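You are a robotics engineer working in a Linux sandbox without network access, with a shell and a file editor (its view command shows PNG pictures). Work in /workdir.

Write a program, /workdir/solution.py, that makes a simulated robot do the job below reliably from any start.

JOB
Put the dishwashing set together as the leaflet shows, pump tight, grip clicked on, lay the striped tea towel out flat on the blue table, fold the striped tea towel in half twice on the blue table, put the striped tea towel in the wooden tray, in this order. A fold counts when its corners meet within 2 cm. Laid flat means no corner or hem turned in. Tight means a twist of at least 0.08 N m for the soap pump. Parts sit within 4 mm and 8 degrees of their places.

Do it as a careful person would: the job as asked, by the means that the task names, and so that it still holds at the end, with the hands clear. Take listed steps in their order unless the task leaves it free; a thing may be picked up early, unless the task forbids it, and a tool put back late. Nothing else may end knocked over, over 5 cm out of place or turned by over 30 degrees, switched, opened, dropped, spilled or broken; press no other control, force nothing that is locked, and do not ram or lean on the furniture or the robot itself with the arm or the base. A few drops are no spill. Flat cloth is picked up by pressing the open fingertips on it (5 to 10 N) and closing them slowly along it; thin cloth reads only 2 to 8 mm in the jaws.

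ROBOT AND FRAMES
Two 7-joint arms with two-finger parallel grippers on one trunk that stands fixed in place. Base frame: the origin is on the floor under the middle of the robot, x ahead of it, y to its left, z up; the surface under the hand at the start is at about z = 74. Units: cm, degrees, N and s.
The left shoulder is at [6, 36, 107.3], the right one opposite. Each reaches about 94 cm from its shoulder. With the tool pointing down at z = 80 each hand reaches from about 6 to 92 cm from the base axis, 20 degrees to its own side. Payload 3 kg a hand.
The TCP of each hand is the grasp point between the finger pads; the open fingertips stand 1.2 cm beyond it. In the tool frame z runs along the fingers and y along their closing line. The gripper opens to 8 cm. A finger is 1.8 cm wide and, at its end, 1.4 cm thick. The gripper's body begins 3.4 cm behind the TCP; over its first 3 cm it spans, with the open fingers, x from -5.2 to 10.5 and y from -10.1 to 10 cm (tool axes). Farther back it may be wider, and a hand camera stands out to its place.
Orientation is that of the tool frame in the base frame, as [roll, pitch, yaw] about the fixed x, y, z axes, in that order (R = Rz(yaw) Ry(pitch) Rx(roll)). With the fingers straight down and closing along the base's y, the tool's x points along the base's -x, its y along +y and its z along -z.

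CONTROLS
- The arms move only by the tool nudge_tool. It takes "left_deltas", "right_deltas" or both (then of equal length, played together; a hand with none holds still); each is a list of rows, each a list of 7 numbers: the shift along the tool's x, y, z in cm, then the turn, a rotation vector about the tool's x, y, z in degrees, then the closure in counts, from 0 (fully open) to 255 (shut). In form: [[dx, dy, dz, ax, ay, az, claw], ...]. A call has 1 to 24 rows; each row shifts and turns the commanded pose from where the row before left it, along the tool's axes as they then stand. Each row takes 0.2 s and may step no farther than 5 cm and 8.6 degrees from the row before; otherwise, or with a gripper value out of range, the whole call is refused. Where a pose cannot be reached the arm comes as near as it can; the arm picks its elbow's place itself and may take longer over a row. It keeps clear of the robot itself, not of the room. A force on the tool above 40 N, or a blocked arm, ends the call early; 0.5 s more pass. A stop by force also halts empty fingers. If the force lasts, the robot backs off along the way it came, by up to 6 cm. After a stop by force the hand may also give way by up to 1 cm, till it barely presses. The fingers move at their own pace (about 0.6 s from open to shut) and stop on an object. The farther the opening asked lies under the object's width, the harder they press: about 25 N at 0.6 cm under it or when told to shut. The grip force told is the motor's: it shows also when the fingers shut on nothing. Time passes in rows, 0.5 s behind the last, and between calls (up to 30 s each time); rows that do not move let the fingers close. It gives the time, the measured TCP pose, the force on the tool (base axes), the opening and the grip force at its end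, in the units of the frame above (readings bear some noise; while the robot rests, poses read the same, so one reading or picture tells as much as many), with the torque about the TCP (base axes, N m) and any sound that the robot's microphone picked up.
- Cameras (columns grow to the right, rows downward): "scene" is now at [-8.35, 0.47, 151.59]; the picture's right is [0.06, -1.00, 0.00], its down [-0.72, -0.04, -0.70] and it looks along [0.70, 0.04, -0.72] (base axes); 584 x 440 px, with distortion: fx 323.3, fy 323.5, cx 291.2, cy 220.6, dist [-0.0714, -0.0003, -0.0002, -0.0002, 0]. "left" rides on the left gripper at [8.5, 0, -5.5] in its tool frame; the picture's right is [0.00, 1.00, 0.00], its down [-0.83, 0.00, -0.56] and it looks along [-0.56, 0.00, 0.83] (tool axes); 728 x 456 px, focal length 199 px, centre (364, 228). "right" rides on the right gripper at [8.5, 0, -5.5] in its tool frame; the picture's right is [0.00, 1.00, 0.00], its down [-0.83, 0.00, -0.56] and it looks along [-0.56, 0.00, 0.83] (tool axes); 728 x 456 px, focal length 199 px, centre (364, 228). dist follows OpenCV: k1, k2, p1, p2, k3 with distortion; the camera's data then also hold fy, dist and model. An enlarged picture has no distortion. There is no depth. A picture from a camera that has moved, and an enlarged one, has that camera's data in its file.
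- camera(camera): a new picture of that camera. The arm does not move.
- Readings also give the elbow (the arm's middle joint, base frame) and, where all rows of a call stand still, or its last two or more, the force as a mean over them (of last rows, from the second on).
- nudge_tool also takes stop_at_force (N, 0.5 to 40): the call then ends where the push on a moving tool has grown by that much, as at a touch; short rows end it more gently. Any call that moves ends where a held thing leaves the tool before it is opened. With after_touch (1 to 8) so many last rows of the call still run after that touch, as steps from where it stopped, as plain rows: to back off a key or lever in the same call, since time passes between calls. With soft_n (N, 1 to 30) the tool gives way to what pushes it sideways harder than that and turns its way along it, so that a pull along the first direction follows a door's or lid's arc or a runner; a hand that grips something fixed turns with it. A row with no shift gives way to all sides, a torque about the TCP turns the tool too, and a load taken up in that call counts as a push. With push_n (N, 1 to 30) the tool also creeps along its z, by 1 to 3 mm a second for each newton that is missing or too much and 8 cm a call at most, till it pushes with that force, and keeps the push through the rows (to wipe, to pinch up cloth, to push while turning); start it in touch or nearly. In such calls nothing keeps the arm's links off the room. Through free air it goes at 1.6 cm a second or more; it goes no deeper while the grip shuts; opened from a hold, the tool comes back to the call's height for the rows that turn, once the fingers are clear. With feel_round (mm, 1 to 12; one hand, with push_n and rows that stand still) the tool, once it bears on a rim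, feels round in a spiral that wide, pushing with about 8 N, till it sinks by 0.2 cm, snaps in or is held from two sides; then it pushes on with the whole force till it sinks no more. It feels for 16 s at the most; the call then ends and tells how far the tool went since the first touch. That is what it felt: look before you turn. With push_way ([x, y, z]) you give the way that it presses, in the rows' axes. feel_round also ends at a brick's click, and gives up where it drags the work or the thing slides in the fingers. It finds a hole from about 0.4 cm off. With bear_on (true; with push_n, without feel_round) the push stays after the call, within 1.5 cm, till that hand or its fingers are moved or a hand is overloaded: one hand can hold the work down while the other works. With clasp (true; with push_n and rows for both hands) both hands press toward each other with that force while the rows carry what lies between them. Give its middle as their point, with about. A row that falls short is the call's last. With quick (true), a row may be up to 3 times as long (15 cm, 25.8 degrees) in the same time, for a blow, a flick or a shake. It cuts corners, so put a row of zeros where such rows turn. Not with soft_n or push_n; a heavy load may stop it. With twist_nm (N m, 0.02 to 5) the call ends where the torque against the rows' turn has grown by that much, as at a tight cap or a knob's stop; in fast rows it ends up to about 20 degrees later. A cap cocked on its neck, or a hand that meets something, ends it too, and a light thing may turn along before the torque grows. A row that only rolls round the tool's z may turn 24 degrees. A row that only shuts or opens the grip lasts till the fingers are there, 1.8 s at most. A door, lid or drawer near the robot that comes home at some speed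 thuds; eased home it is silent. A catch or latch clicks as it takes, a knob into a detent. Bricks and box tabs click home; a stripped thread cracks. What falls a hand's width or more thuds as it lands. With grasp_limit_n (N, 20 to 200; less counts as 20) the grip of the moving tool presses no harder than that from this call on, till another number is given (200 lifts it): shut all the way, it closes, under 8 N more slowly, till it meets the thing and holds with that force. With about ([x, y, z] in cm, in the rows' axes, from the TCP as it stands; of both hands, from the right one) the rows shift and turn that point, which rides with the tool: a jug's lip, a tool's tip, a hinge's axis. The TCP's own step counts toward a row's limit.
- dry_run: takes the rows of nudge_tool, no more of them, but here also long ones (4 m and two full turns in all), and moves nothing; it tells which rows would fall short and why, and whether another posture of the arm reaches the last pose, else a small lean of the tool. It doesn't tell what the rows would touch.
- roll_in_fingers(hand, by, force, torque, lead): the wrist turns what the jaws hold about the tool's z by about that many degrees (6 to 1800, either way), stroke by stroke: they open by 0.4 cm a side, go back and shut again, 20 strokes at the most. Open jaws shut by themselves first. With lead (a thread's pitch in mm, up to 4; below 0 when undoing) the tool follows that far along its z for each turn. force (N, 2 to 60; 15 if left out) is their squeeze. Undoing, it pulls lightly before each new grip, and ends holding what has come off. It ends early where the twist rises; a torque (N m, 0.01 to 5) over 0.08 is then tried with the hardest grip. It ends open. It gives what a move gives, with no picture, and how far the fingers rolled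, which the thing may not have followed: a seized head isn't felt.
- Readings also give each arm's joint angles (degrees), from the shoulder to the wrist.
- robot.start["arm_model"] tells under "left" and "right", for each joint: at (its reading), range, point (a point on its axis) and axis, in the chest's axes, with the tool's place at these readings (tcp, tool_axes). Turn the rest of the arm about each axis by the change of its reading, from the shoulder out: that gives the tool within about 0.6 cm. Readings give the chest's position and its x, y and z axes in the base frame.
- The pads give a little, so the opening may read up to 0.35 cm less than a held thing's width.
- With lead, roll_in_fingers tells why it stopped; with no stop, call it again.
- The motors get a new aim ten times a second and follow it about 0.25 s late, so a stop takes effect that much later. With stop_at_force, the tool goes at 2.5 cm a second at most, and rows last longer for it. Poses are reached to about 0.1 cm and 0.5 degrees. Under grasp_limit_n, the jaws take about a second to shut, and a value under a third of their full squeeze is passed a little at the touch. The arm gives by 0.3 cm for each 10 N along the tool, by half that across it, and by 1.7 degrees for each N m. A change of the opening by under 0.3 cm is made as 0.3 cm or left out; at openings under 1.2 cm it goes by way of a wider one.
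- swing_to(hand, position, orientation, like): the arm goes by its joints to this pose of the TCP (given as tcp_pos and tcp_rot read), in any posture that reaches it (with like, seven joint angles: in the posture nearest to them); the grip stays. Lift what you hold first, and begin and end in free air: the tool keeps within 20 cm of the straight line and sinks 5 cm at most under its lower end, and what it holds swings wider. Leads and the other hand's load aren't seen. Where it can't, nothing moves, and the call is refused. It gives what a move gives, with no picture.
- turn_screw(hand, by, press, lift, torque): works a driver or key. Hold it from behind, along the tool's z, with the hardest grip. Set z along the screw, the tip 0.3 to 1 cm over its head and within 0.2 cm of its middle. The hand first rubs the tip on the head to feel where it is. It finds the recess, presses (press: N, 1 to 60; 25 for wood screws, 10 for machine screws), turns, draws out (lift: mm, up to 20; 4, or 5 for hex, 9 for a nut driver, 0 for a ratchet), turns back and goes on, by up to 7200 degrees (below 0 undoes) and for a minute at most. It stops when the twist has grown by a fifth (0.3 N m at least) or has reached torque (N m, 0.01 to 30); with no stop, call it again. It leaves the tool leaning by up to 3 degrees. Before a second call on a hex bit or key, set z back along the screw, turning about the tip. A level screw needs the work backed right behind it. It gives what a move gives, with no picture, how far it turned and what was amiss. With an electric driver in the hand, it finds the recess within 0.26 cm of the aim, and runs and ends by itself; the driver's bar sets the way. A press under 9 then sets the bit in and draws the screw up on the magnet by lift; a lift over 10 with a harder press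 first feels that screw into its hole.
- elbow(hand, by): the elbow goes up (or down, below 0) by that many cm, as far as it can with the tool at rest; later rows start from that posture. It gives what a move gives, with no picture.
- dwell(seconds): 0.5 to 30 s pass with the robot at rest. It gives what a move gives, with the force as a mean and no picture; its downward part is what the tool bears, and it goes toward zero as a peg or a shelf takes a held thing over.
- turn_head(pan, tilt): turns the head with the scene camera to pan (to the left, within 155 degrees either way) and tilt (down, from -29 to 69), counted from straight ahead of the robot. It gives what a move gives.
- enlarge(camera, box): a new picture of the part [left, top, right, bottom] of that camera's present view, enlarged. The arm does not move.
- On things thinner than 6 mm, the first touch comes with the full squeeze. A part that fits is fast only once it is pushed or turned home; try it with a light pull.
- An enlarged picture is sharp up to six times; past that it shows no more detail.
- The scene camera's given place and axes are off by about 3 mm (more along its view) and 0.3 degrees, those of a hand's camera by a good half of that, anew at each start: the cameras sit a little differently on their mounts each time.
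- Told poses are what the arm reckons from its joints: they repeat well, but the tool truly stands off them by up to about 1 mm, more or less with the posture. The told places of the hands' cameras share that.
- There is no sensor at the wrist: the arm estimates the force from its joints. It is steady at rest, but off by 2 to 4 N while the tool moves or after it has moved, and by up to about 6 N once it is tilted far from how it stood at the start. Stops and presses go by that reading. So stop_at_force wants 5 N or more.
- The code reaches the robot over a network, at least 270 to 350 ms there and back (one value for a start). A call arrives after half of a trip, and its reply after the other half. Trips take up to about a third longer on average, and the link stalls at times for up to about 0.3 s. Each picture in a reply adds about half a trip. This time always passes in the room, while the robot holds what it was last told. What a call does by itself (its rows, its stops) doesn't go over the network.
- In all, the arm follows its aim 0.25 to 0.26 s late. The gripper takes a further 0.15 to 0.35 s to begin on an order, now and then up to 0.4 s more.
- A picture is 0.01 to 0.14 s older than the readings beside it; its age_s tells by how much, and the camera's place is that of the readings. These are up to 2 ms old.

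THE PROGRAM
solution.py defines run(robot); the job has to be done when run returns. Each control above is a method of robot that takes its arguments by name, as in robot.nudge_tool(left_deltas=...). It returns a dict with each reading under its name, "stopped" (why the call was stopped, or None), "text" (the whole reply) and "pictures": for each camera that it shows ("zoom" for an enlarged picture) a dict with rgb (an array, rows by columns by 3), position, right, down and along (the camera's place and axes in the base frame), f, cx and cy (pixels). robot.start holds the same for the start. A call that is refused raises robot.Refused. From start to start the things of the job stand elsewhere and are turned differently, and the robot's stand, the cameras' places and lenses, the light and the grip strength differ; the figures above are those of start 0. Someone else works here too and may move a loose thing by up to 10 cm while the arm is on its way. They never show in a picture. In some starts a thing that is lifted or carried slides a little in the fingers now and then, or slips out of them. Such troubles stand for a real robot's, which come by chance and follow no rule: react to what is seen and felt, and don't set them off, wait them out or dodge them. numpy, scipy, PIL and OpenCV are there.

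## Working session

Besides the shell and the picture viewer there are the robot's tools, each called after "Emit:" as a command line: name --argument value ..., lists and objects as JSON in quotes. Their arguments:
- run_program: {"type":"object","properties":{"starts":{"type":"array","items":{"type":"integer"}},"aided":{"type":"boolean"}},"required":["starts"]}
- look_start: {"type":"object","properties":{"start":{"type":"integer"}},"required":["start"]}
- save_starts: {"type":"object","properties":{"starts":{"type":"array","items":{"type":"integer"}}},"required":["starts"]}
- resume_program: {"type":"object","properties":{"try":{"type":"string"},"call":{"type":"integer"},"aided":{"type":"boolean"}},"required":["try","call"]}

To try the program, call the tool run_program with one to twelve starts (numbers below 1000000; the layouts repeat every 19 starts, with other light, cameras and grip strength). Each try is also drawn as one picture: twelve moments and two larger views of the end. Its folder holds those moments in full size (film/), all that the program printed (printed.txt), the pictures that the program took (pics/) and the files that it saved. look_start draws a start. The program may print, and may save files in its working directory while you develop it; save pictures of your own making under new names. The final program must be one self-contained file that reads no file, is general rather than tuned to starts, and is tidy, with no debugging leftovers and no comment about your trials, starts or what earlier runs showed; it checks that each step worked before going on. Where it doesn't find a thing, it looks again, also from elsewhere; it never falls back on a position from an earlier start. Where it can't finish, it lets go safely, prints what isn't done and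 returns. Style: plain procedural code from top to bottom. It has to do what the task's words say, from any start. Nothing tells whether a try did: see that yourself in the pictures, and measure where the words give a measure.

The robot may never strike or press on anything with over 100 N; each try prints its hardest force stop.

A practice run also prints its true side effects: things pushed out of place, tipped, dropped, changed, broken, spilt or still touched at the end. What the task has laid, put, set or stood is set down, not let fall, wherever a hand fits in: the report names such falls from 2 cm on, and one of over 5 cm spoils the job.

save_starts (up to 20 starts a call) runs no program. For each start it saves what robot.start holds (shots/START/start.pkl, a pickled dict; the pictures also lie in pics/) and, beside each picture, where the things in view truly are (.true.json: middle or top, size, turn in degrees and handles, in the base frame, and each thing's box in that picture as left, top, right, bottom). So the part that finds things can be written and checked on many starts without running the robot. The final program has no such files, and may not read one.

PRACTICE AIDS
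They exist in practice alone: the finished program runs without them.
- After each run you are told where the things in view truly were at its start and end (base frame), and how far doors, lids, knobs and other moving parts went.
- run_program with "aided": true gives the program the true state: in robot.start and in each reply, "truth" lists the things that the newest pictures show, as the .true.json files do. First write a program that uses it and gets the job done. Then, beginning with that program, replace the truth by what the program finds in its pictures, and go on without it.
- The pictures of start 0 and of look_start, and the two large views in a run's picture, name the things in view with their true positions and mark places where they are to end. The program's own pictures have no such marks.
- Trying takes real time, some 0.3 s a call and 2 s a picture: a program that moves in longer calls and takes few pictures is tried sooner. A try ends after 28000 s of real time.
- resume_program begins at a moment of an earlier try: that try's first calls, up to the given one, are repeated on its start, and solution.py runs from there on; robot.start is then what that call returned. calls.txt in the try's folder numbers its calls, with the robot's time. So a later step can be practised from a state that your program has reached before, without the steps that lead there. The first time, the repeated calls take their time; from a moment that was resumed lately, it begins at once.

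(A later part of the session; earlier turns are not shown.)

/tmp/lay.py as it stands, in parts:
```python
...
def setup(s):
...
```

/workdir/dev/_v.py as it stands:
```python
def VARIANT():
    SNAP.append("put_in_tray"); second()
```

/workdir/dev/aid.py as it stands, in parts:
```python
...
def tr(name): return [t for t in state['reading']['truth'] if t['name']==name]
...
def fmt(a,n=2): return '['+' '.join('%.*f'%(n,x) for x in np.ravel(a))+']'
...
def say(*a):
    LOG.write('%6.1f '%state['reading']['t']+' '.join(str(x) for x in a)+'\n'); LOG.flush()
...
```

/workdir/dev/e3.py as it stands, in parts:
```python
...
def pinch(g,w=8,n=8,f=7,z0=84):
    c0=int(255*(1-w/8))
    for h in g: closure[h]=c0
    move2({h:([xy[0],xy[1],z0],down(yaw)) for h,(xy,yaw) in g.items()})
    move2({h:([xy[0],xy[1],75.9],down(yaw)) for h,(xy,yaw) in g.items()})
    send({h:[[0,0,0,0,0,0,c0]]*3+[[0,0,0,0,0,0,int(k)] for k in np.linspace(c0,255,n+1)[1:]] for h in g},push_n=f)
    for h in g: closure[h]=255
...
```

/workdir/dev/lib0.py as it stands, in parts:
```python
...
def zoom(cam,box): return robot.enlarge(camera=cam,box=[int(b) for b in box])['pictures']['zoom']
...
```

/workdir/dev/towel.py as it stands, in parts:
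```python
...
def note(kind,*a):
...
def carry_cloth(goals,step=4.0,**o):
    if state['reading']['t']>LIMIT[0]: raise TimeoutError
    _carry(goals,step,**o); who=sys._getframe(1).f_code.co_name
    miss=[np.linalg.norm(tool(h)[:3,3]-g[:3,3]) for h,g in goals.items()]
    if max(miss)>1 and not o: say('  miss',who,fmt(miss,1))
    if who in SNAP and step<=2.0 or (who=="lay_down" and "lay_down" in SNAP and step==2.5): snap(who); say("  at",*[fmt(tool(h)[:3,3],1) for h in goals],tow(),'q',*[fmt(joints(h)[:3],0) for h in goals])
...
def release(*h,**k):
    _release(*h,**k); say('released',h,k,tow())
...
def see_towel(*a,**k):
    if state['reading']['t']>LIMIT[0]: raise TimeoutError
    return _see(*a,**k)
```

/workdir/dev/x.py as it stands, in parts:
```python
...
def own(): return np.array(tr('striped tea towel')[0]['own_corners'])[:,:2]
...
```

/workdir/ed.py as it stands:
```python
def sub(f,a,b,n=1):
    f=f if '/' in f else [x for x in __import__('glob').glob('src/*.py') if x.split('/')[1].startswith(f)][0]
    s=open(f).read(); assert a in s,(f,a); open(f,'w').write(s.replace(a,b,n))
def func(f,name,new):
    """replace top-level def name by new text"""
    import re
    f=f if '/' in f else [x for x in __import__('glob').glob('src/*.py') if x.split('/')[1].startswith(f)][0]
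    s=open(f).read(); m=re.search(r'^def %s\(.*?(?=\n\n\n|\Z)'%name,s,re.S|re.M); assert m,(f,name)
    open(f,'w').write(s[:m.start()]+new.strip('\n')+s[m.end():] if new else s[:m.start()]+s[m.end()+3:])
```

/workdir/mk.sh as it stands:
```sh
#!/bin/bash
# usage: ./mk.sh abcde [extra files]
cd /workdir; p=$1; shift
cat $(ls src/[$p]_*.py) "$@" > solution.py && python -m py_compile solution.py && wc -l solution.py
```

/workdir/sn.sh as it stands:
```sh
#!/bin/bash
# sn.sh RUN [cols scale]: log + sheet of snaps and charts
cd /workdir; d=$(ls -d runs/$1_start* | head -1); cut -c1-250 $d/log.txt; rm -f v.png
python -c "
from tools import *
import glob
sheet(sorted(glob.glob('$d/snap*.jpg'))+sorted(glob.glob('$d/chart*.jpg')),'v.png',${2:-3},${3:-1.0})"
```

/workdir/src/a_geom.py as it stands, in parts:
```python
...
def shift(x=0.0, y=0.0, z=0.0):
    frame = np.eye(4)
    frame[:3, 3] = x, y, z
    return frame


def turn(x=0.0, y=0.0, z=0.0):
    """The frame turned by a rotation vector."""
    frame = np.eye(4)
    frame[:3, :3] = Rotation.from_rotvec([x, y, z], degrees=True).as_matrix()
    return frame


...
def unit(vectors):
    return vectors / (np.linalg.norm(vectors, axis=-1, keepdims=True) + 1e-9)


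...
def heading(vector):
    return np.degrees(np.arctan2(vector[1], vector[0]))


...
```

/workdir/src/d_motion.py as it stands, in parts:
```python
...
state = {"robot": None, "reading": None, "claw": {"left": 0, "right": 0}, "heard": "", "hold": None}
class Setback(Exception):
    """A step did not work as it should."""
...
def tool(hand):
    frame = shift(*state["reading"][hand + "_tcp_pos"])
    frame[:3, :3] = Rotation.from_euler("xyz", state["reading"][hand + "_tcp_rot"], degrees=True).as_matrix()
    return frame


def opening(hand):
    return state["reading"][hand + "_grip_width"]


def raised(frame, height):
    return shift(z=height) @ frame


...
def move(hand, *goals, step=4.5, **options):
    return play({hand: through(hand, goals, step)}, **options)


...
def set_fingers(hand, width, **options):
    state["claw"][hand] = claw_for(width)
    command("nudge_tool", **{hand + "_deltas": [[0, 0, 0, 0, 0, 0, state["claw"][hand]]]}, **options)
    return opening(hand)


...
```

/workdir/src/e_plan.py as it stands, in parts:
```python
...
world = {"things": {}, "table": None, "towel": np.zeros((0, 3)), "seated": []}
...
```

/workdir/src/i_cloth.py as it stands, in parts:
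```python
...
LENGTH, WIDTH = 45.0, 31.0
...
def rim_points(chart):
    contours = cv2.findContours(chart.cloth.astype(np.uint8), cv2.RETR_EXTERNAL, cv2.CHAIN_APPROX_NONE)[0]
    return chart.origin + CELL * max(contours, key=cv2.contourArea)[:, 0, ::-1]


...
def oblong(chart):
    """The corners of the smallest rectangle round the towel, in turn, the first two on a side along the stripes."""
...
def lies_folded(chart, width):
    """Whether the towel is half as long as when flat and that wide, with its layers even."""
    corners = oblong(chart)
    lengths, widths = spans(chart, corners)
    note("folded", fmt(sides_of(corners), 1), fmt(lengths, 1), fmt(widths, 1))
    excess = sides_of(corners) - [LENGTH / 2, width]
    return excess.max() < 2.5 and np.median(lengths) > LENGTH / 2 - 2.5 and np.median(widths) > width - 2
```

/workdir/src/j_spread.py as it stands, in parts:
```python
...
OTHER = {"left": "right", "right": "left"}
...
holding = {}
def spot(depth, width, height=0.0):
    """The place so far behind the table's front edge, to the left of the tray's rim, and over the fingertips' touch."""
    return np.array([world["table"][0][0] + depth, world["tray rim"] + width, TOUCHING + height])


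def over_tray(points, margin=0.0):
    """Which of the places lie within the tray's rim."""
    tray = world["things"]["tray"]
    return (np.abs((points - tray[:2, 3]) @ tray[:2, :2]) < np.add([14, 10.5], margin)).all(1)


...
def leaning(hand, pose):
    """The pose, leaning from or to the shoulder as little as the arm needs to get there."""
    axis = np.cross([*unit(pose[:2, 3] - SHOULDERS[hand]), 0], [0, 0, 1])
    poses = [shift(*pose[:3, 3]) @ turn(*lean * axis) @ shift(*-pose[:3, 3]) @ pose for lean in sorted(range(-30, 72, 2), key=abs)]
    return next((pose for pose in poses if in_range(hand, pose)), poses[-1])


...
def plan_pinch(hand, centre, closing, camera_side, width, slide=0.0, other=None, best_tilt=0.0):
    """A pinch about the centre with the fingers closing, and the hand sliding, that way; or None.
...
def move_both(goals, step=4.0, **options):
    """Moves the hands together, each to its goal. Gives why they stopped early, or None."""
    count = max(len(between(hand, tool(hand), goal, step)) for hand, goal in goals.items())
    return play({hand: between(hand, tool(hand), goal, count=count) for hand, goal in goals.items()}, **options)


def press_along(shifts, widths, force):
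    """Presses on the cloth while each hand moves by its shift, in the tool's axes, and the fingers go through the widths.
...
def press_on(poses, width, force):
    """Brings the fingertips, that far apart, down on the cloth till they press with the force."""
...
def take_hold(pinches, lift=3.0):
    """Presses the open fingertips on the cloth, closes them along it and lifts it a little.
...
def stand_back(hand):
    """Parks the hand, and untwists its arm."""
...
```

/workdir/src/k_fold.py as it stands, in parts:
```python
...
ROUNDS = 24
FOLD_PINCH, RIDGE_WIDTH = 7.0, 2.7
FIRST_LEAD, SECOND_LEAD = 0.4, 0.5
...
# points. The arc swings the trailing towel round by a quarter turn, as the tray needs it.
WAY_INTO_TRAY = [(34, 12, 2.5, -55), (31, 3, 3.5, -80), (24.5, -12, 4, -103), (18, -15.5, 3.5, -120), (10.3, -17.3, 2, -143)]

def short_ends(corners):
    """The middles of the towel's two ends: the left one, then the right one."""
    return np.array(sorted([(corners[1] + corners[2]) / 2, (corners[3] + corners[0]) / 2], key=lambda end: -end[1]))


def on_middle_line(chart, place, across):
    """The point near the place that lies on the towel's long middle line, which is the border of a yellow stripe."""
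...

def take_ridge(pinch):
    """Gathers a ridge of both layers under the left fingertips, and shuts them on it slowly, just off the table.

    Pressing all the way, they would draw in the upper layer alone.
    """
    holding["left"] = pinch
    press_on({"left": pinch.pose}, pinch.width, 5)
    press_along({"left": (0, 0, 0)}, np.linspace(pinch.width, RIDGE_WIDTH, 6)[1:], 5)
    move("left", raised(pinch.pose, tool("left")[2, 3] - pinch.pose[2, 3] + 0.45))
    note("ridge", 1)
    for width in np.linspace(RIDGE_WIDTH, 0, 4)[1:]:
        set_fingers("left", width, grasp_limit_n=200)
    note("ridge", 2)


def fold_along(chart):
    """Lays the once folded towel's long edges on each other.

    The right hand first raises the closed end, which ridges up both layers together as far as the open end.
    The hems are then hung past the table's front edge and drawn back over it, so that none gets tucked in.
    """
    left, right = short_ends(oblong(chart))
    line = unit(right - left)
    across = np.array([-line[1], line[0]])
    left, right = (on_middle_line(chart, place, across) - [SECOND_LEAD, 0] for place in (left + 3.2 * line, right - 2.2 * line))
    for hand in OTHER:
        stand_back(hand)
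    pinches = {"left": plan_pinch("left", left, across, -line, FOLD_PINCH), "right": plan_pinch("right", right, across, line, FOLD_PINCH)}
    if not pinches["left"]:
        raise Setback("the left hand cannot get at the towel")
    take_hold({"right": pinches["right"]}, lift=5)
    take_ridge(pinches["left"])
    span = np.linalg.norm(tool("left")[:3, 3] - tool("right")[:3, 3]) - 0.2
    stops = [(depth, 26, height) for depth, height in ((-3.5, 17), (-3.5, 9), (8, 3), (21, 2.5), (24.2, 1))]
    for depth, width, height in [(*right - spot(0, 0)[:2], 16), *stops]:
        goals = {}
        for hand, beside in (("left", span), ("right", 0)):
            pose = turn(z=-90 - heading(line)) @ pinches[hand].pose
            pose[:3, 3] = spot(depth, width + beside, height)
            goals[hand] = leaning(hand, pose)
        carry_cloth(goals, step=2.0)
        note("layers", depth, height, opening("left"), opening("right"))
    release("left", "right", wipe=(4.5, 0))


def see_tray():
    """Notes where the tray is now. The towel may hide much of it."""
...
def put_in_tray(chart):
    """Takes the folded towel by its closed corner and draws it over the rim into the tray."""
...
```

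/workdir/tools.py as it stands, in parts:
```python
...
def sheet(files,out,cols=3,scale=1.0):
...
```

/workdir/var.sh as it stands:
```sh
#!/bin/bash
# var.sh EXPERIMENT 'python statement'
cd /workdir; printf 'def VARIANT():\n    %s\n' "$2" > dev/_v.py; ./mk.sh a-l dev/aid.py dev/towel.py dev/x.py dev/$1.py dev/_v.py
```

```bash
cd /workdir; python - <<'E'
from ed import *
sub('k','FOLD_PINCH, RIDGE_WIDTH = 7.0, 2.7','CREASE_PINCH, RIDGE_PINCH, RIDGE_WIDTH, HOVER = 7.0, 4.4, 1.7, 0.25')
func('k','take_ridge','''
def take_ridge(pinch):
    """Gathers a low ridge of both layers under the left fingertips, and shuts them on it just off the table.

    From farther apart, or pressing all the way, they would draw in more of the upper layer than of the lower one.
    """
    holding["left"] = pinch
    press_on({"left": pinch.pose}, pinch.width, 5)
    note("ridge", 0)
    press_along({"left": (0, 0, 0)}, np.linspace(pinch.width, RIDGE_WIDTH, 4)[1:], 5)
    move("left", raised(pinch.pose, tool("left")[2, 3] - pinch.pose[2, 3] + HOVER))
    note("ridge", 1)
    set_fingers("left", 0, grasp_limit_n=200)
    note("ridge", 2)


def lay_over_edge():
    """Lifts the towel by its ridge and lays it down doubled.

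    The hems are hung past the table's front edge and drawn back over it, so that none gets tucked in.
    """
    line = tool("right")[:3, 3] - tool("left")[:3, 3]
    stops = [(depth, 26, height) for depth, height in ((-3.5, 17), (-3.5, 9), (8, 3), (21, 2.5), (24.2, 1))]
    for depth, width, height in [(*(tool("right")[:3, 3] - spot(0, 0))[:2], 16), *stops]:
        goals = {}
        for hand, beside in (("left", np.linalg.norm(line) - 0.2), ("right", 0)):
            pose = turn(z=-90 - heading(line)) @ holding[hand].pose
            pose[:3, 3] = spot(depth, width + beside, height)
            goals[hand] = leaning(hand, pose)
        carry_cloth(goals, step=2.0)
        note("layers", depth, height, opening("left"), opening("right"))
    release("left", "right", wipe=(4.5, 0))
''')
func('k','fold_along','''
def fold_along(chart):
    """Lays the once folded towel's long edges on each other.

    The right hand first raises the closed end, which ridges up both layers together as far as the open end.
    """
    left, right = short_ends(oblong(chart))
    line = unit(right - left)
    across = np.array([-line[1], line[0]])
    left, right = (on_middle_line(chart, place, across) - [SECOND_LEAD, 0] for place in (left + 3.2 * line, right - 2.2 * line))
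    for hand in OTHER:
        stand_back(hand)
    ridge = plan_pinch("left", left, across, -line, RIDGE_PINCH)
    if not ridge:
        raise Setback("the left hand cannot get at the towel")
    take_hold({"right": plan_pinch("right", right, across, line, CREASE_PINCH)}, lift=5)
    take_ridge(ridge)
    lay_over_edge()
''')
sub('k','(24.5, -12, 4, -103), (18, -15.5, 3.5, -120), (10.3, -17.3, 2, -143)','(26, -13, 4, -103), (20, -17.5, 3.5, -120), (11.3, -18, 2, -143)')
E
cat > dev/e24.py <<'E'
def run(robot):
    setup(robot,[0.06,-0.03,-0.42]); world['things']['leaflet']=shift(80,23,74); world['towel']=np.zeros((0,3))
    VARIANT()
def ridge(dx=0,dy=0,tray=False,**k):
    globals().update(k)
    across,line=np.array([1.,0]),np.array([0,-1.])
    holding['right']=plan_pinch('right',np.array([56.97,-22.2]),across,line,7); state['claw']['right']=255
    take_ridge(plan_pinch('left',np.array([56.97+dx,-4.2+dy]),across,-line,RIDGE_PINCH)); lay_over_edge()
    chart=see_towel('left',1.0)[0]; say(lies_folded(chart,WIDTH/2))
    if tray and np.ptp(own(),axis=0).max()<2.5:
        put_in_tray(chart); see_tray(); chart=see_towel('right',1.4)[0]; say(lies_folded(chart,WIDTH/2),over_tray(rim_points(chart),1.5).mean(),over_tray(rim_points(chart),0).mean())
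E
./var.sh e24 'ridge()'
```

```text
2326 solution.py
```

Emit:
resume_program --try "056_start18" --call 425 --aided true

```text
start 18: the program ran to its end; ended at 944 s after 26 calls; force stops 0; side effects: st grid on the floor; st pad1 on the floor; st pad2 on the floor; st bottle on the floor; st pump on the floor; st soap on the floor; picture: runs/057_start18/film.png
truly, at the start (base frame, cm): stoneware organizer middle [71.6, 26.5, 75.5], turned -102.0 degrees; drain insert middle [58.0, 20.5, 76.3], turned -15.0 degrees; scouring pad middle [64.9, 45.8, 76.5], turned -130.0 degrees; scouring pad middle [47.2, 13.4, 76.5], turned -122.0 degrees; amber soap bottle middle [70.8, -2.8, 79.1], turned 87.0 degrees; brush cup middle [47.3, -3.6, 75.4], turned 3.0 degrees; dish soap cake middle [54.3, 8.9, 74.6], turned -20.0 degrees; pot brush head middle [47.1, 21.9, 76.3], turned -96.0 degrees; soap pump middle [51.2, 6.6, 76.2], turned 33.0 degrees; pot brush grip middle [61.5, -1.3, 75.8], turned 40.0 degrees; striped tea towel middle [68.0, -15.7, 76.7], its own corners [[69.4, -14.0, 74.3], [78.9, -8.5, 76.7], [66.7, -10.9, 79.8], [62.1, -27.8, 74.1]], 16% lying open; blue table top [69.9, -5.0, 74.0], turned -90.0 degrees; tray top [60.0, -42.0, 74.5], turned -90.0 degrees; pump stand middle [57.5, 34.0, 78.2], turned -90.0 degrees; wooden tray middle [60.0, -42.0, 75.1], turned -90.0 degrees
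truly, at the end (base frame, cm): stoneware organizer middle [68.9, 40.0, 75.5], turned -82.0 degrees; drain insert middle [37.2, 67.5, 2.8], turned 31.0 degrees; scouring pad middle [42.8, 79.5, 1.7], turned 155.0 degrees; scouring pad middle [41.8, 75.5, 2.9], turned 154.0 degrees; amber soap bottle middle [55.7, 70.5, 2.9], turned 90.0 degrees; brush cup middle [-231.0, -580.0, -5998.7], turned -24.0 degrees; dish soap cake middle [30.0, 69.8, 2.1], turned -24.0 degrees; pot brush head middle [38.6, 71.0, 2.8], turned 133.0 degrees; soap pump middle [37.5, 75.3, 2.8], turned -93.0 degrees; pot brush grip middle [36.0, 79.4, 2.3], turned -146.0 degrees; striped tea towel middle [58.0, 4.9, 74.4], its own corners [[50.2, 15.6, 74.5], [50.7, 15.4, 74.1], [51.3, 15.8, 74.1], [50.8, 15.7, 74.7]], 28% lying open; blue table top [69.9, -5.0, 74.0], turned -90.0 degrees; tray top [60.0, -42.0, 74.5], turned -90.0 degrees
```

```bash
cd /workdir; ./sn.sh 057 4 0.9
```

```text
 890.5 table ((39.9, 99.9), (-65.0, 55.0)) leaflet None [41.7 -3.9 74.1] [72.1 -4.4 75.0] [71.9 -3.7 75.0] [41.9 -3.5 74.2] open 0.45 top 80.5 D 30.42
 902.4 pressed l z75.56 F4.8
 902.4 ridge 0 4.34 0.36 z75.56 [41.7 -4.0 74.1] [72.1 -4.5 75.0] [71.9 -3.7 75.0] [42.0 -3.6 74.2] open 0.45 top 80.5 D 30.42
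 906.3 ridge 1 1.57 0.36 z75.62 [43.0 -3.3 74.1] [70.9 -3.9 74.9] [70.7 -3.2 74.9] [43.4 -2.9 74.2] open 0.43 top 80.5 D 27.92
 912.8 ridge 2 0.7 0.36 z75.65 [42.9 -3.4 74.1] [70.6 -3.7 74.9] [70.3 -3.0 74.9] [43.3 -3.0 74.2] open 0.42 top 80.5 D 27.71
 915.8 layers 17.090000000000003 16 0.7 0.36 [55.2 -1.8 75.8] [57.1 -2.3 76.2] [59.4 -1.6 76.9] [54.0 -2.0 76.4] open 0.08 top 91.9 D 5.44
 919.5 layers -3.5 17 0.7 0.36 [34.0 15.4 77.0] [36.0 14.9 77.3] [37.7 15.7 77.9] [33.5 15.4 77.6] open 0.07 top 92.9 D 4.22
 921.4 layers -3.5 9 0.7 0.36 [34.7 15.5 68.9] [36.4 15.0 69.3] [37.7 15.8 69.8] [34.1 15.4 69.4] open 0.07 top 85.0 D 3.64
 923.7 layers 8 3 0.7 0.36 [38.0 15.7 70.3] [39.7 15.2 70.5] [39.8 15.9 70.6] [37.6 15.6 70.5] open 0.17 top 79.0 D 2.22
 926.0 layers 21 2.5 0.7 0.36 [47.6 15.6 74.3] [48.3 15.4 74.1] [49.0 15.9 74.1] [47.6 15.5 74.5] open 0.22 top 78.5 D 1.51
 927.2 layers 24.2 1 0.73 0.39 [50.0 15.6 74.4] [50.7 15.4 74.1] [51.4 15.8 74.1] [50.1 15.5 74.5] open 0.23 top 77.1 D 1.45
 934.3 released ('left', 'right') {'wipe': (4.5, 0)} [50.2 15.6 74.5] [50.7 15.4 74.1] [51.3 15.8 74.1] [50.8 15.7 74.7] open 0.28 top 75.4 D 1.19
 942.9 chart #0 area 0.27 [50.2 15.6 74.5] [50.7 15.4 74.1] [51.3 15.8 74.1] [50.8 15.7 74.7] open 0.28 top 75.4 D 1.19
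 942.9 folded [23.0 16.4] [22.6 22.8 22.4 22.6 23.0 23.0 22.6 22.8 23.1 22.8 22.8 23.1] [16.7 16.4 16.2 16.2 16.4 16.4 16.2 16.2 16.5 16.3 16.3 16.3]
 942.9 True
```

View /workdir/v.png

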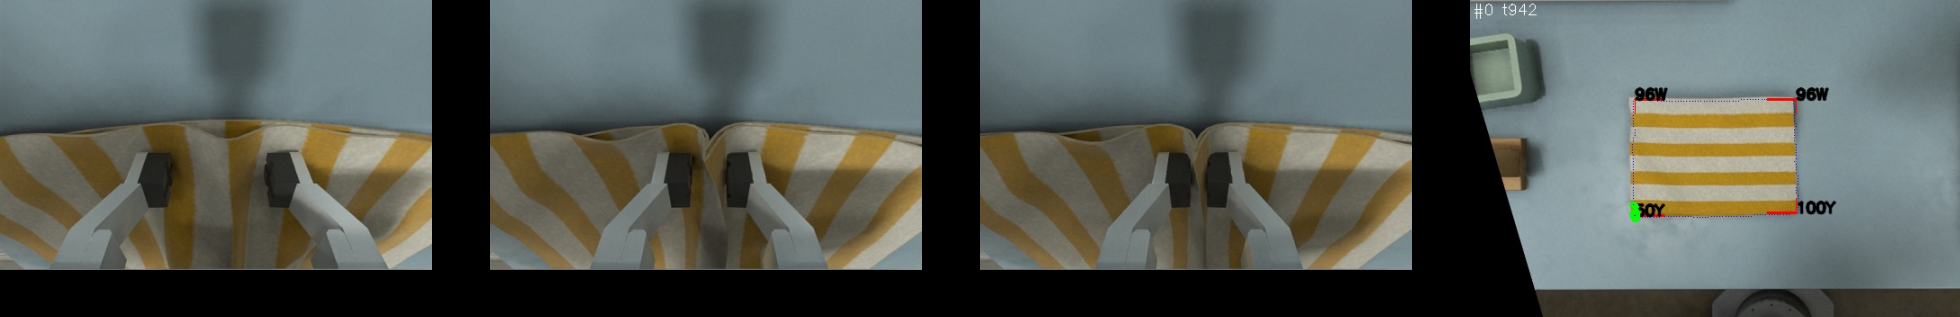

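```bash
cd /workdir; ./var.sh e24 'ridge(dx=0.55,dy=-0.5)'
```

```text
2326 solution.py
```

Emit:
resume_program --try "056_start18" --call 425 --aided true

```text
start 18: the program ran to its end; ended at 941 s after 26 calls; force stops 0; side effects: st grid on the floor; st pad1 on the floor; st pad2 on the floor; st bottle on the floor; st pump on the floor; st soap on the floor; picture: runs/058_start18/film.png
truly, at the start (base frame, cm): stoneware organizer middle [71.6, 26.5, 75.5], turned -102.0 degrees; drain insert middle [58.0, 20.5, 76.3], turned -15.0 degrees; scouring pad middle [64.9, 45.8, 76.5], turned -130.0 degrees; scouring pad middle [47.2, 13.4, 76.5], turned -122.0 degrees; amber soap bottle middle [70.8, -2.8, 79.1], turned 87.0 degrees; brush cup middle [47.3, -3.6, 75.4], turned 3.0 degrees; dish soap cake middle [54.3, 8.9, 74.6], turned -20.0 degrees; pot brush head middle [47.1, 21.9, 76.3], turned -96.0 degrees; soap pump middle [51.2, 6.6, 76.2], turned 33.0 degrees; pot brush grip middle [61.5, -1.3, 75.8], turned 40.0 degrees; striped tea towel middle [68.0, -15.7, 76.7], its own corners [[69.4, -14.0, 74.3], [78.9, -8.5, 76.7], [66.7, -10.9, 79.8], [62.1, -27.8, 74.1]], 16% lying open; blue table top [69.9, -5.0, 74.0], turned -90.0 degrees; tray top [60.0, -42.0, 74.5], turned -90.0 degrees; pump stand middle [57.5, 34.0, 78.2], turned -90.0 degrees; wooden tray middle [60.0, -42.0, 75.1], turned -90.0 degrees
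truly, at the end (base frame, cm): stoneware organizer middle [68.9, 40.0, 75.5], turned -82.0 degrees; drain insert middle [37.2, 67.5, 2.8], turned 31.0 degrees; scouring pad middle [42.8, 79.5, 1.7], turned 155.0 degrees; scouring pad middle [41.8, 75.5, 2.9], turned 154.0 degrees; amber soap bottle middle [55.7, 70.5, 2.9], turned 90.0 degrees; brush cup middle [-231.0, -580.0, -5998.7], turned -24.0 degrees; dish soap cake middle [30.0, 69.8, 2.1], turned -24.0 degrees; pot brush head middle [38.6, 71.0, 2.8], turned 133.0 degrees; soap pump middle [37.5, 75.3, 2.8], turned -93.0 degrees; pot brush grip middle [36.0, 79.4, 2.3], turned -146.0 degrees; striped tea towel middle [56.0, 1.9, 74.7], its own corners [[41.9, -2.1, 74.5], [42.7, 0.2, 74.1], [50.7, 15.2, 74.1], [50.3, 14.9, 74.1]], 30% lying open; blue table top [69.9, -5.0, 74.0], turned -90.0 degrees; tray top [60.0, -42.0, 74.5], turned -90.0 degrees
```

```bash
cd /workdir; ./sn.sh 058 4 0.9 | grep -v layers; cp v.png v58.png; ./var.sh e24 'ridge(dx=-0.5,dy=0.4,tray=True)'
```

```text
 890.5 table ((39.9, 99.9), (-65.0, 55.0)) leaflet None [41.7 -3.9 74.1] [72.1 -4.4 75.0] [71.9 -3.7 75.0] [41.9 -3.5 74.2] open 0.45 top 80.5 D 30.42
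 903.9 pressed l z75.55 F5.2
 903.9 ridge 0 4.37 0.36 z75.55 [41.7 -4.0 74.1] [72.1 -4.4 75.0] [71.9 -3.7 75.0] [41.9 -3.6 74.2] open 0.45 top 80.5 D 30.42
 907.7 ridge 1 1.57 0.36 z75.68 [42.4 -3.6 74.1] [71.5 -4.5 75.2] [70.9 -3.2 74.8] [43.3 -2.9 74.2] open 0.44 top 80.5 D 29.13
 910.0 ridge 2 0.25 0.36 z75.68 [42.4 -3.6 74.1] [71.5 -4.5 75.2] [70.9 -3.2 74.8] [43.4 -2.9 74.2] open 0.44 top 80.5 D 29.13
 931.7 released ('left', 'right') {'wipe': (4.5, 0)} [41.9 -2.1 74.5] [42.7 0.2 74.1] [50.7 15.2 74.1] [50.3 14.9 74.1] open 0.3 top 76.5 D 19.41
 940.3 chart #0 area 0.30 [41.9 -2.1 74.5] [42.7 0.2 74.1] [50.7 15.2 74.1] [50.3 14.9 74.1] open 0.3 top 76.5 D 19.41
 940.3 folded [22.7 24.3] [5.2 8.0 10.8 14.0 22.7 22.6 22.6 22.2 22.6 22.1 22.2 21.8] [17.2 20.8 23.9 22.8 22.8 21.4 19.5 17.8 16.5 15.8 15.9 15.8]
 940.3 False
2326 solution.py
```

Emit:
resume_program --try "056_start18" --call 425 --aided true

```text
start 18: the program ran to its end; ended at 944 s after 26 calls; force stops 0; side effects: st grid on the floor; st pad1 on the floor; st pad2 on the floor; st bottle on the floor; st pump on the floor; st soap on the floor; picture: runs/059_start18/film.png
truly, at the start (base frame, cm): stoneware organizer middle [71.6, 26.5, 75.5], turned -102.0 degrees; drain insert middle [58.0, 20.5, 76.3], turned -15.0 degrees; scouring pad middle [64.9, 45.8, 76.5], turned -130.0 degrees; scouring pad middle [47.2, 13.4, 76.5], turned -122.0 degrees; amber soap bottle middle [70.8, -2.8, 79.1], turned 87.0 degrees; brush cup middle [47.3, -3.6, 75.4], turned 3.0 degrees; dish soap cake middle [54.3, 8.9, 74.6], turned -20.0 degrees; pot brush head middle [47.1, 21.9, 76.3], turned -96.0 degrees; soap pump middle [51.2, 6.6, 76.2], turned 33.0 degrees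; pot brush grip middle [61.5, -1.3, 75.8], turned 40.0 degrees; striped tea towel middle [68.0, -15.7, 76.7], its own corners [[69.4, -14.0, 74.3], [78.9, -8.5, 76.7], [66.7, -10.9, 79.8], [62.1, -27.8, 74.1]], 16% lying open; blue table top [69.9, -5.0, 74.0], turned -90.0 degrees; tray top [60.0, -42.0, 74.5], turned -90.0 degrees; pump stand middle [57.5, 34.0, 78.2], turned -90.0 degrees; wooden tray middle [60.0, -42.0, 75.1], turned -90.0 degrees
truly, at the end (base frame, cm): stoneware organizer middle [68.9, 40.0, 75.5], turned -82.0 degrees; drain insert middle [37.2, 67.5, 2.8], turned 31.0 degrees; scouring pad middle [42.8, 79.5, 1.7], turned 155.0 degrees; scouring pad middle [41.8, 75.5, 2.9], turned 154.0 degrees; amber soap bottle middle [55.7, 70.5, 2.9], turned 90.0 degrees; brush cup middle [-231.0, -580.0, -5998.7], turned -24.0 degrees; dish soap cake middle [30.0, 69.8, 2.1], turned -24.0 degrees; pot brush head middle [38.6, 71.0, 2.8], turned 133.0 degrees; soap pump middle [37.5, 75.3, 2.8], turned -93.0 degrees; pot brush grip middle [36.0, 79.4, 2.3], turned -146.0 degrees; striped tea towel middle [58.2, 4.9, 74.4], its own corners [[50.2, 15.6, 74.9], [51.3, 15.2, 74.2], [51.6, 16.0, 74.1], [52.7, 16.0, 74.9]], 27% lying open; blue table top [69.9, -5.0, 74.0], turned -90.0 degrees; tray top [60.0, -42.0, 74.5], turned -90.0 degrees
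```

```bash
cd /workdir; ./sn.sh 059 5 0.9 | grep -v layers; cp v.png v59.png; rm v.png; python -c "
from tools import *
sheet(['v58.png','v59.png'],'v.png',1,0.8)"; rm v58.png v59.png
```

```text
 890.5 table ((39.9, 99.9), (-65.0, 55.0)) leaflet None [41.7 -3.9 74.1] [72.1 -4.4 75.0] [71.9 -3.7 75.0] [41.9 -3.5 74.2] open 0.45 top 80.5 D 30.42
 902.4 pressed l z75.56 F5.4
 902.4 ridge 0 4.34 0.36 z75.56 [41.7 -4.0 74.1] [72.1 -4.5 75.0] [71.9 -3.8 75.0] [41.9 -3.6 74.2] open 0.45 top 80.5 D 30.42
 905.9 ridge 1 1.62 0.36 z75.68 [42.2 -4.0 74.1] [70.9 -4.2 75.1] [70.5 -3.2 74.9] [42.9 -3.5 74.2] open 0.43 top 80.5 D 28.72
 912.3 ridge 2 0.34 0.36 z75.73 [42.8 -3.7 74.1] [70.2 -3.9 75.1] [69.7 -2.8 74.9] [44.9 -2.9 74.3] open 0.41 top 80.5 D 27.42
 934.3 released ('left', 'right') {'wipe': (4.5, 0)} [50.2 15.6 74.9] [51.3 15.2 74.2] [51.6 16.0 74.1] [52.7 16.0 74.9] open 0.27 top 76.7 D 2.53
 942.8 chart #0 area 0.27 [50.2 15.6 74.9] [51.3 15.2 74.2] [51.6 16.0 74.1] [52.7 16.0 74.9] open 0.27 top 76.7 D 2.53
 942.8 folded [22.8 16.8] [22.2 22.2 22.4 22.8 22.6 22.4 22.4 22.4 22.6 22.8 23.0 22.8] [17.0 17.0 16.8 16.8 16.8 16.6 16.4 16.4 16.4 16.4 16.2 16.2]
 942.8 True
```

View /workdir/v.png

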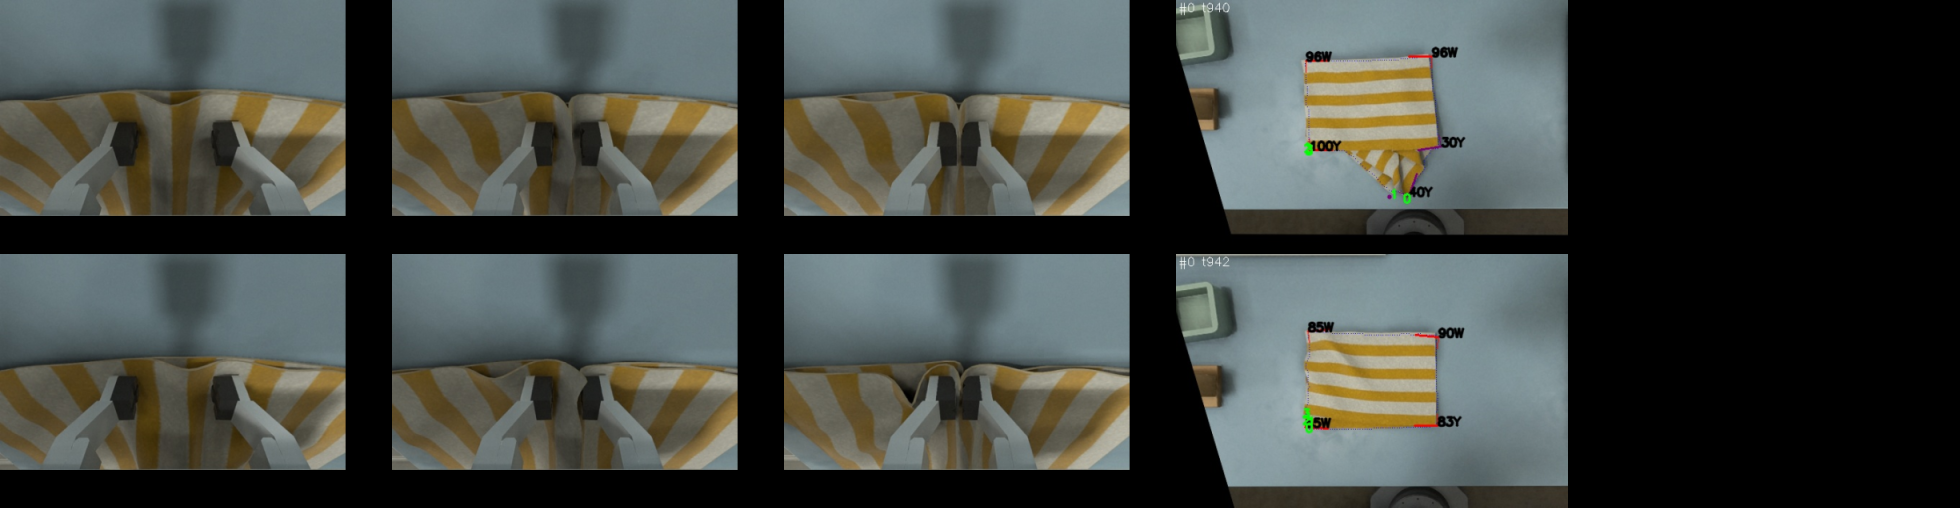

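```bash
cd /workdir
for r in 057 058 059; do sed -n '429,440p' runs/${r}_start18/calls.txt | tr '\n' ';'; echo; done; rm -f v.png;  python -c "
from tools import *
import glob
F=[f for r in ('057','058','059') for f in sorted(glob.glob(f'runs/{r}_start18/pics/*zoom.png'))[:3]]
sheet([cv2.imread(f)[100:400,60:668] for f in F],'v.png',3,1.0)"
```

```text
429 897.5 s nudge_tool;430 899.0 s nudge_tool;431 900.7 s nudge_tool;432 902.4 s nudge_tool;433 902.7 s enlarge;434 905.2 s nudge_tool;435 906.3 s nudge_tool;436 906.7 s enlarge;437 912.8 s nudge_tool;438 913.1 s enlarge;439 915.8 s nudge_tool;440 919.5 s nudge_tool;
429 898.1 s nudge_tool;430 900.3 s nudge_tool;431 902.2 s nudge_tool;432 903.9 s nudge_tool;433 904.3 s enlarge;434 906.6 s nudge_tool;435 907.7 s nudge_tool;436 908.1 s enlarge;437 910.0 s nudge_tool;438 910.3 s enlarge;439 913.3 s nudge_tool;440 917.0 s nudge_tool;
429 897.5 s nudge_tool;430 899.0 s nudge_tool;431 900.7 s nudge_tool;432 902.4 s nudge_tool;433 902.7 s enlarge;434 904.8 s nudge_tool;435 905.9 s nudge_tool;436 906.2 s enlarge;437 912.3 s nudge_tool;438 912.7 s enlarge;439 915.4 s nudge_tool;440 919.2 s nudge_tool;
```

View /workdir/v.png

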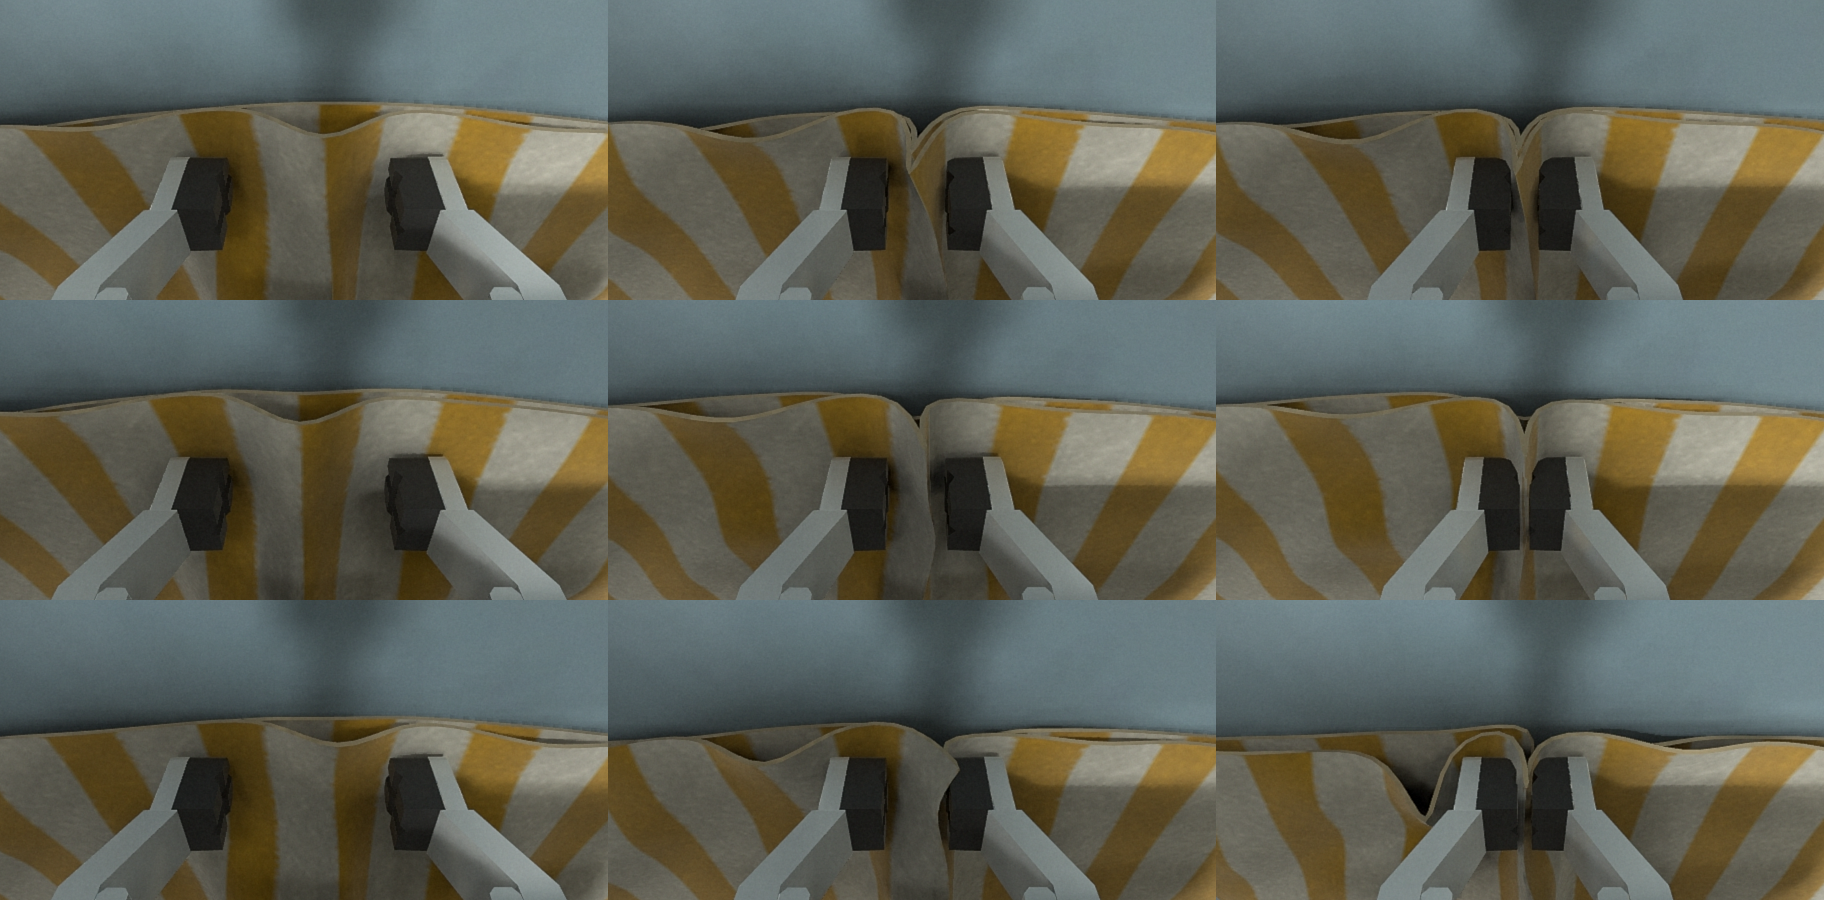

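```bash
cd /workdir; cat >> dev/e24.py <<'E'
def hang(dx=0,dy=0,lift=0,**k):
    globals().update(k)
    across,line=np.array([1.,0]),np.array([0,-1.])
    holding['right']=plan_pinch('right',np.array([56.97,-22.2]),across,line,7); state['claw']['right']=255
    if lift: move('right',raised(tool('right'),lift),step=1.2)
    take_ridge(plan_pinch('left',np.array([57.35+dx,-4.2+dy]),across,-line,RIDGE_PINCH))
    span=np.linalg.norm(tool('left')[:3,3]-tool('right')[:3,3])-0.2
    move_both({'left':shift(-dx-.38,-22.2+span+4.2-dy,16)@holding['left'].pose,'right':raised(holding['right'].pose,16)},step=2.5)
    c=np.array(tr('striped tea towel')[0]['own_corners']); d=np.linalg.norm((c-tool('left')[:3,3]+[0,0,1.2])[:,::2],axis=1)
    say('RESULT',k,dx,dy,lift,'open',opening('left'),'Bn Bf Tf Tn',fmt(d,1),'y',fmt(c[:,1],1),'spread %.1f'%np.ptp(d))
E
sed -i 's/^def run(robot):\n    setup/X/' dev/e24.py; cat > ex.sh <<'E'
#!/bin/bash
# ex.sh RUN... : results + close-ups of ridge experiments
cd /workdir; for r in "$@"; do grep -E "ridge [12]|RESULT|Error|ERR" runs/${r}_start18/log.txt | cut -c1-190; done; rm -f v.png
python - "$@" <<'P'
import sys,glob; from tools import *
F=[f for r in sys.argv[1:] for f in sorted(glob.glob(f'runs/{r}_start18/pics/*zoom.png'))[:3]]
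sheet([cv2.imread(f)[130:400,100:628] for f in F],'v.png',3,.8)
P
E
chmod +x ex.sh; ./var.sh e24 'hang(RIDGE_PINCH=5.4,RIDGE_WIDTH=2.9,HOVER=0.42)'
```

```text
2336 solution.py
```

Emit:
resume_program --try "056_start18" --call 425 --aided true

```text
start 18: the program ran to its end; ended at 913 s after 14 calls; force stops 0; side effects: st grid on the floor; st pad1 on the floor; st pad2 on the floor; st bottle on the floor; st pump on the floor; st soap on the floor; picture: runs/060_start18/film.png
truly, at the start (base frame, cm): stoneware organizer middle [71.6, 26.5, 75.5], turned -102.0 degrees; drain insert middle [58.0, 20.5, 76.3], turned -15.0 degrees; scouring pad middle [64.9, 45.8, 76.5], turned -130.0 degrees; scouring pad middle [47.2, 13.4, 76.5], turned -122.0 degrees; amber soap bottle middle [70.8, -2.8, 79.1], turned 87.0 degrees; brush cup middle [47.3, -3.6, 75.4], turned 3.0 degrees; dish soap cake middle [54.3, 8.9, 74.6], turned -20.0 degrees; pot brush head middle [47.1, 21.9, 76.3], turned -96.0 degrees; soap pump middle [51.2, 6.6, 76.2], turned 33.0 degrees; pot brush grip middle [61.5, -1.3, 75.8], turned 40.0 degrees; striped tea towel middle [68.0, -15.7, 76.7], its own corners [[69.4, -14.0, 74.3], [78.9, -8.5, 76.7], [66.7, -10.9, 79.8], [62.1, -27.8, 74.1]], 16% lying open; blue table top [69.9, -5.0, 74.0], turned -90.0 degrees; tray top [60.0, -42.0, 74.5], turned -90.0 degrees; pump stand middle [57.5, 34.0, 78.2], turned -90.0 degrees; wooden tray middle [60.0, -42.0, 75.1], turned -90.0 degrees
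truly, at the end (base frame, cm): stoneware organizer middle [68.9, 40.0, 75.5], turned -82.0 degrees; drain insert middle [37.2, 67.5, 2.8], turned 31.0 degrees; scouring pad middle [42.8, 79.5, 1.7], turned 155.0 degrees; scouring pad middle [41.8, 75.5, 2.9], turned 154.0 degrees; amber soap bottle middle [55.7, 70.5, 2.9], turned 90.0 degrees; brush cup middle [-231.0, -580.0, -5998.7], turned -24.0 degrees; dish soap cake middle [30.0, 69.8, 2.1], turned -24.0 degrees; pot brush head middle [38.6, 71.0, 2.8], turned 133.0 degrees; soap pump middle [37.5, 75.3, 2.8], turned -93.0 degrees; pot brush grip middle [36.0, 79.4, 2.3], turned -146.0 degrees; striped tea towel middle [57.0, -12.3, 83.6], its own corners [[55.8, -1.8, 76.0], [60.2, -2.5, 77.2], [61.2, -1.7, 77.5], [54.8, -2.0, 77.6]], 8% lying open; blue table top [69.9, -5.0, 74.0], turned -90.0 degrees; tray top [60.0, -42.0, 74.5], turned -90.0 degrees; wooden tray middle [60.0, -42.0, 75.1], turned -90.0 degrees; pump stand middle [57.5, 34.0, 78.2], turned -90.0 degrees; leaflet middle [89.7, 23.0, 87.3], turned -90.0 degrees
```

```bash
cd /workdir; ./var.sh e24 'hang(lift=3,dy=-0.7,RIDGE_PINCH=4.6,RIDGE_WIDTH=2.5,HOVER=0.42)'
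```

```text
2336 solution.py
```

Emit:
resume_program --try "056_start18" --call 425 --aided true

```text
start 18: the program ran to its end; ended at 914 s after 15 calls; force stops 0; side effects: st grid on the floor; st pad1 on the floor; st pad2 on the floor; st bottle on the floor; st pump on the floor; st soap on the floor; picture: runs/061_start18/film.png
truly, at the start (base frame, cm): stoneware organizer middle [71.6, 26.5, 75.5], turned -102.0 degrees; drain insert middle [58.0, 20.5, 76.3], turned -15.0 degrees; scouring pad middle [64.9, 45.8, 76.5], turned -130.0 degrees; scouring pad middle [47.2, 13.4, 76.5], turned -122.0 degrees; amber soap bottle middle [70.8, -2.8, 79.1], turned 87.0 degrees; brush cup middle [47.3, -3.6, 75.4], turned 3.0 degrees; dish soap cake middle [54.3, 8.9, 74.6], turned -20.0 degrees; pot brush head middle [47.1, 21.9, 76.3], turned -96.0 degrees; soap pump middle [51.2, 6.6, 76.2], turned 33.0 degrees; pot brush grip middle [61.5, -1.3, 75.8], turned 40.0 degrees; striped tea towel middle [68.0, -15.7, 76.7], its own corners [[69.4, -14.0, 74.3], [78.9, -8.5, 76.7], [66.7, -10.9, 79.8], [62.1, -27.8, 74.1]], 16% lying open; blue table top [69.9, -5.0, 74.0], turned -90.0 degrees; tray top [60.0, -42.0, 74.5], turned -90.0 degrees; pump stand middle [57.5, 34.0, 78.2], turned -90.0 degrees; wooden tray middle [60.0, -42.0, 75.1], turned -90.0 degrees
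truly, at the end (base frame, cm): stoneware organizer middle [68.9, 40.0, 75.5], turned -82.0 degrees; drain insert middle [37.2, 67.5, 2.8], turned 31.0 degrees; scouring pad middle [42.8, 79.5, 1.7], turned 155.0 degrees; scouring pad middle [41.8, 75.5, 2.9], turned 154.0 degrees; amber soap bottle middle [55.7, 70.5, 2.9], turned 90.0 degrees; brush cup middle [-231.0, -580.0, -5998.7], turned -24.0 degrees; dish soap cake middle [30.0, 69.8, 2.1], turned -24.0 degrees; pot brush head middle [38.6, 71.0, 2.8], turned 133.0 degrees; soap pump middle [37.5, 75.3, 2.8], turned -93.0 degrees; pot brush grip middle [36.0, 79.4, 2.3], turned -146.0 degrees; striped tea towel middle [56.7, -12.3, 83.9], its own corners [[53.7, -3.8, 74.1], [57.6, -3.3, 78.0], [56.8, -1.5, 78.8], [51.9, -1.7, 79.1]], 9% lying open; blue table top [69.9, -5.0, 74.0], turned -90.0 degrees; tray top [60.0, -42.0, 74.5], turned -90.0 degrees; wooden tray middle [60.0, -42.0, 75.1], turned -90.0 degrees; pump stand middle [57.5, 34.0, 78.2], turned -90.0 degrees; leaflet middle [89.7, 23.0, 87.3], turned -90.0 degrees
```

```bash
cd /workdir; ./ex.sh 060 061
```

```text
 907.8 ridge 1 2.8 0.36 z75.80 [42.9 -3.4 74.1] [70.9 -3.8 74.9] [70.7 -3.1 74.9] [43.3 -3.0 74.2] open 0.43 top 80.5 D 28.01
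 910.2 ridge 2 0.48 0.36 z76.02 [44.0 -2.8 74.1] [70.9 -3.9 74.9] [70.6 -3.2 74.9] [45.3 -2.3 74.2] open 0.41 top 80.5 D 26.93
 913.0 RESULT {'RIDGE_PINCH': 5.4, 'RIDGE_WIDTH': 2.9, 'HOVER': 0.42} 0 0 0 open 0.34 Bn Bf Tf Tn [14.0 13.2 13.2 12.5] y [-1.7 -2.5 -1.8 -1.9] spread 1.5
 908.9 ridge 1 2.46 0.36 z75.89 [43.1 -5.2 74.1] [69.8 -5.5 74.9] [69.5 -4.8 74.9] [43.4 -4.8 74.2] open 0.38 top 83.5 D 26.71
 911.0 ridge 2 0.62 0.36 z76.15 [42.9 -5.3 74.1] [69.1 -4.9 74.9] [68.9 -4.4 75.0] [43.7 -4.7 74.2] open 0.37 top 83.5 D 26.22
 913.9 RESULT {'RIDGE_PINCH': 4.6, 'RIDGE_WIDTH': 2.5, 'HOVER': 0.42} 0 -0.7 3 open 0.39 Bn Bf Tf Tn [16.0 11.8 11.1 12.1] y [-3.8 -3.2 -1.5 -2.2] spread 4.9
```

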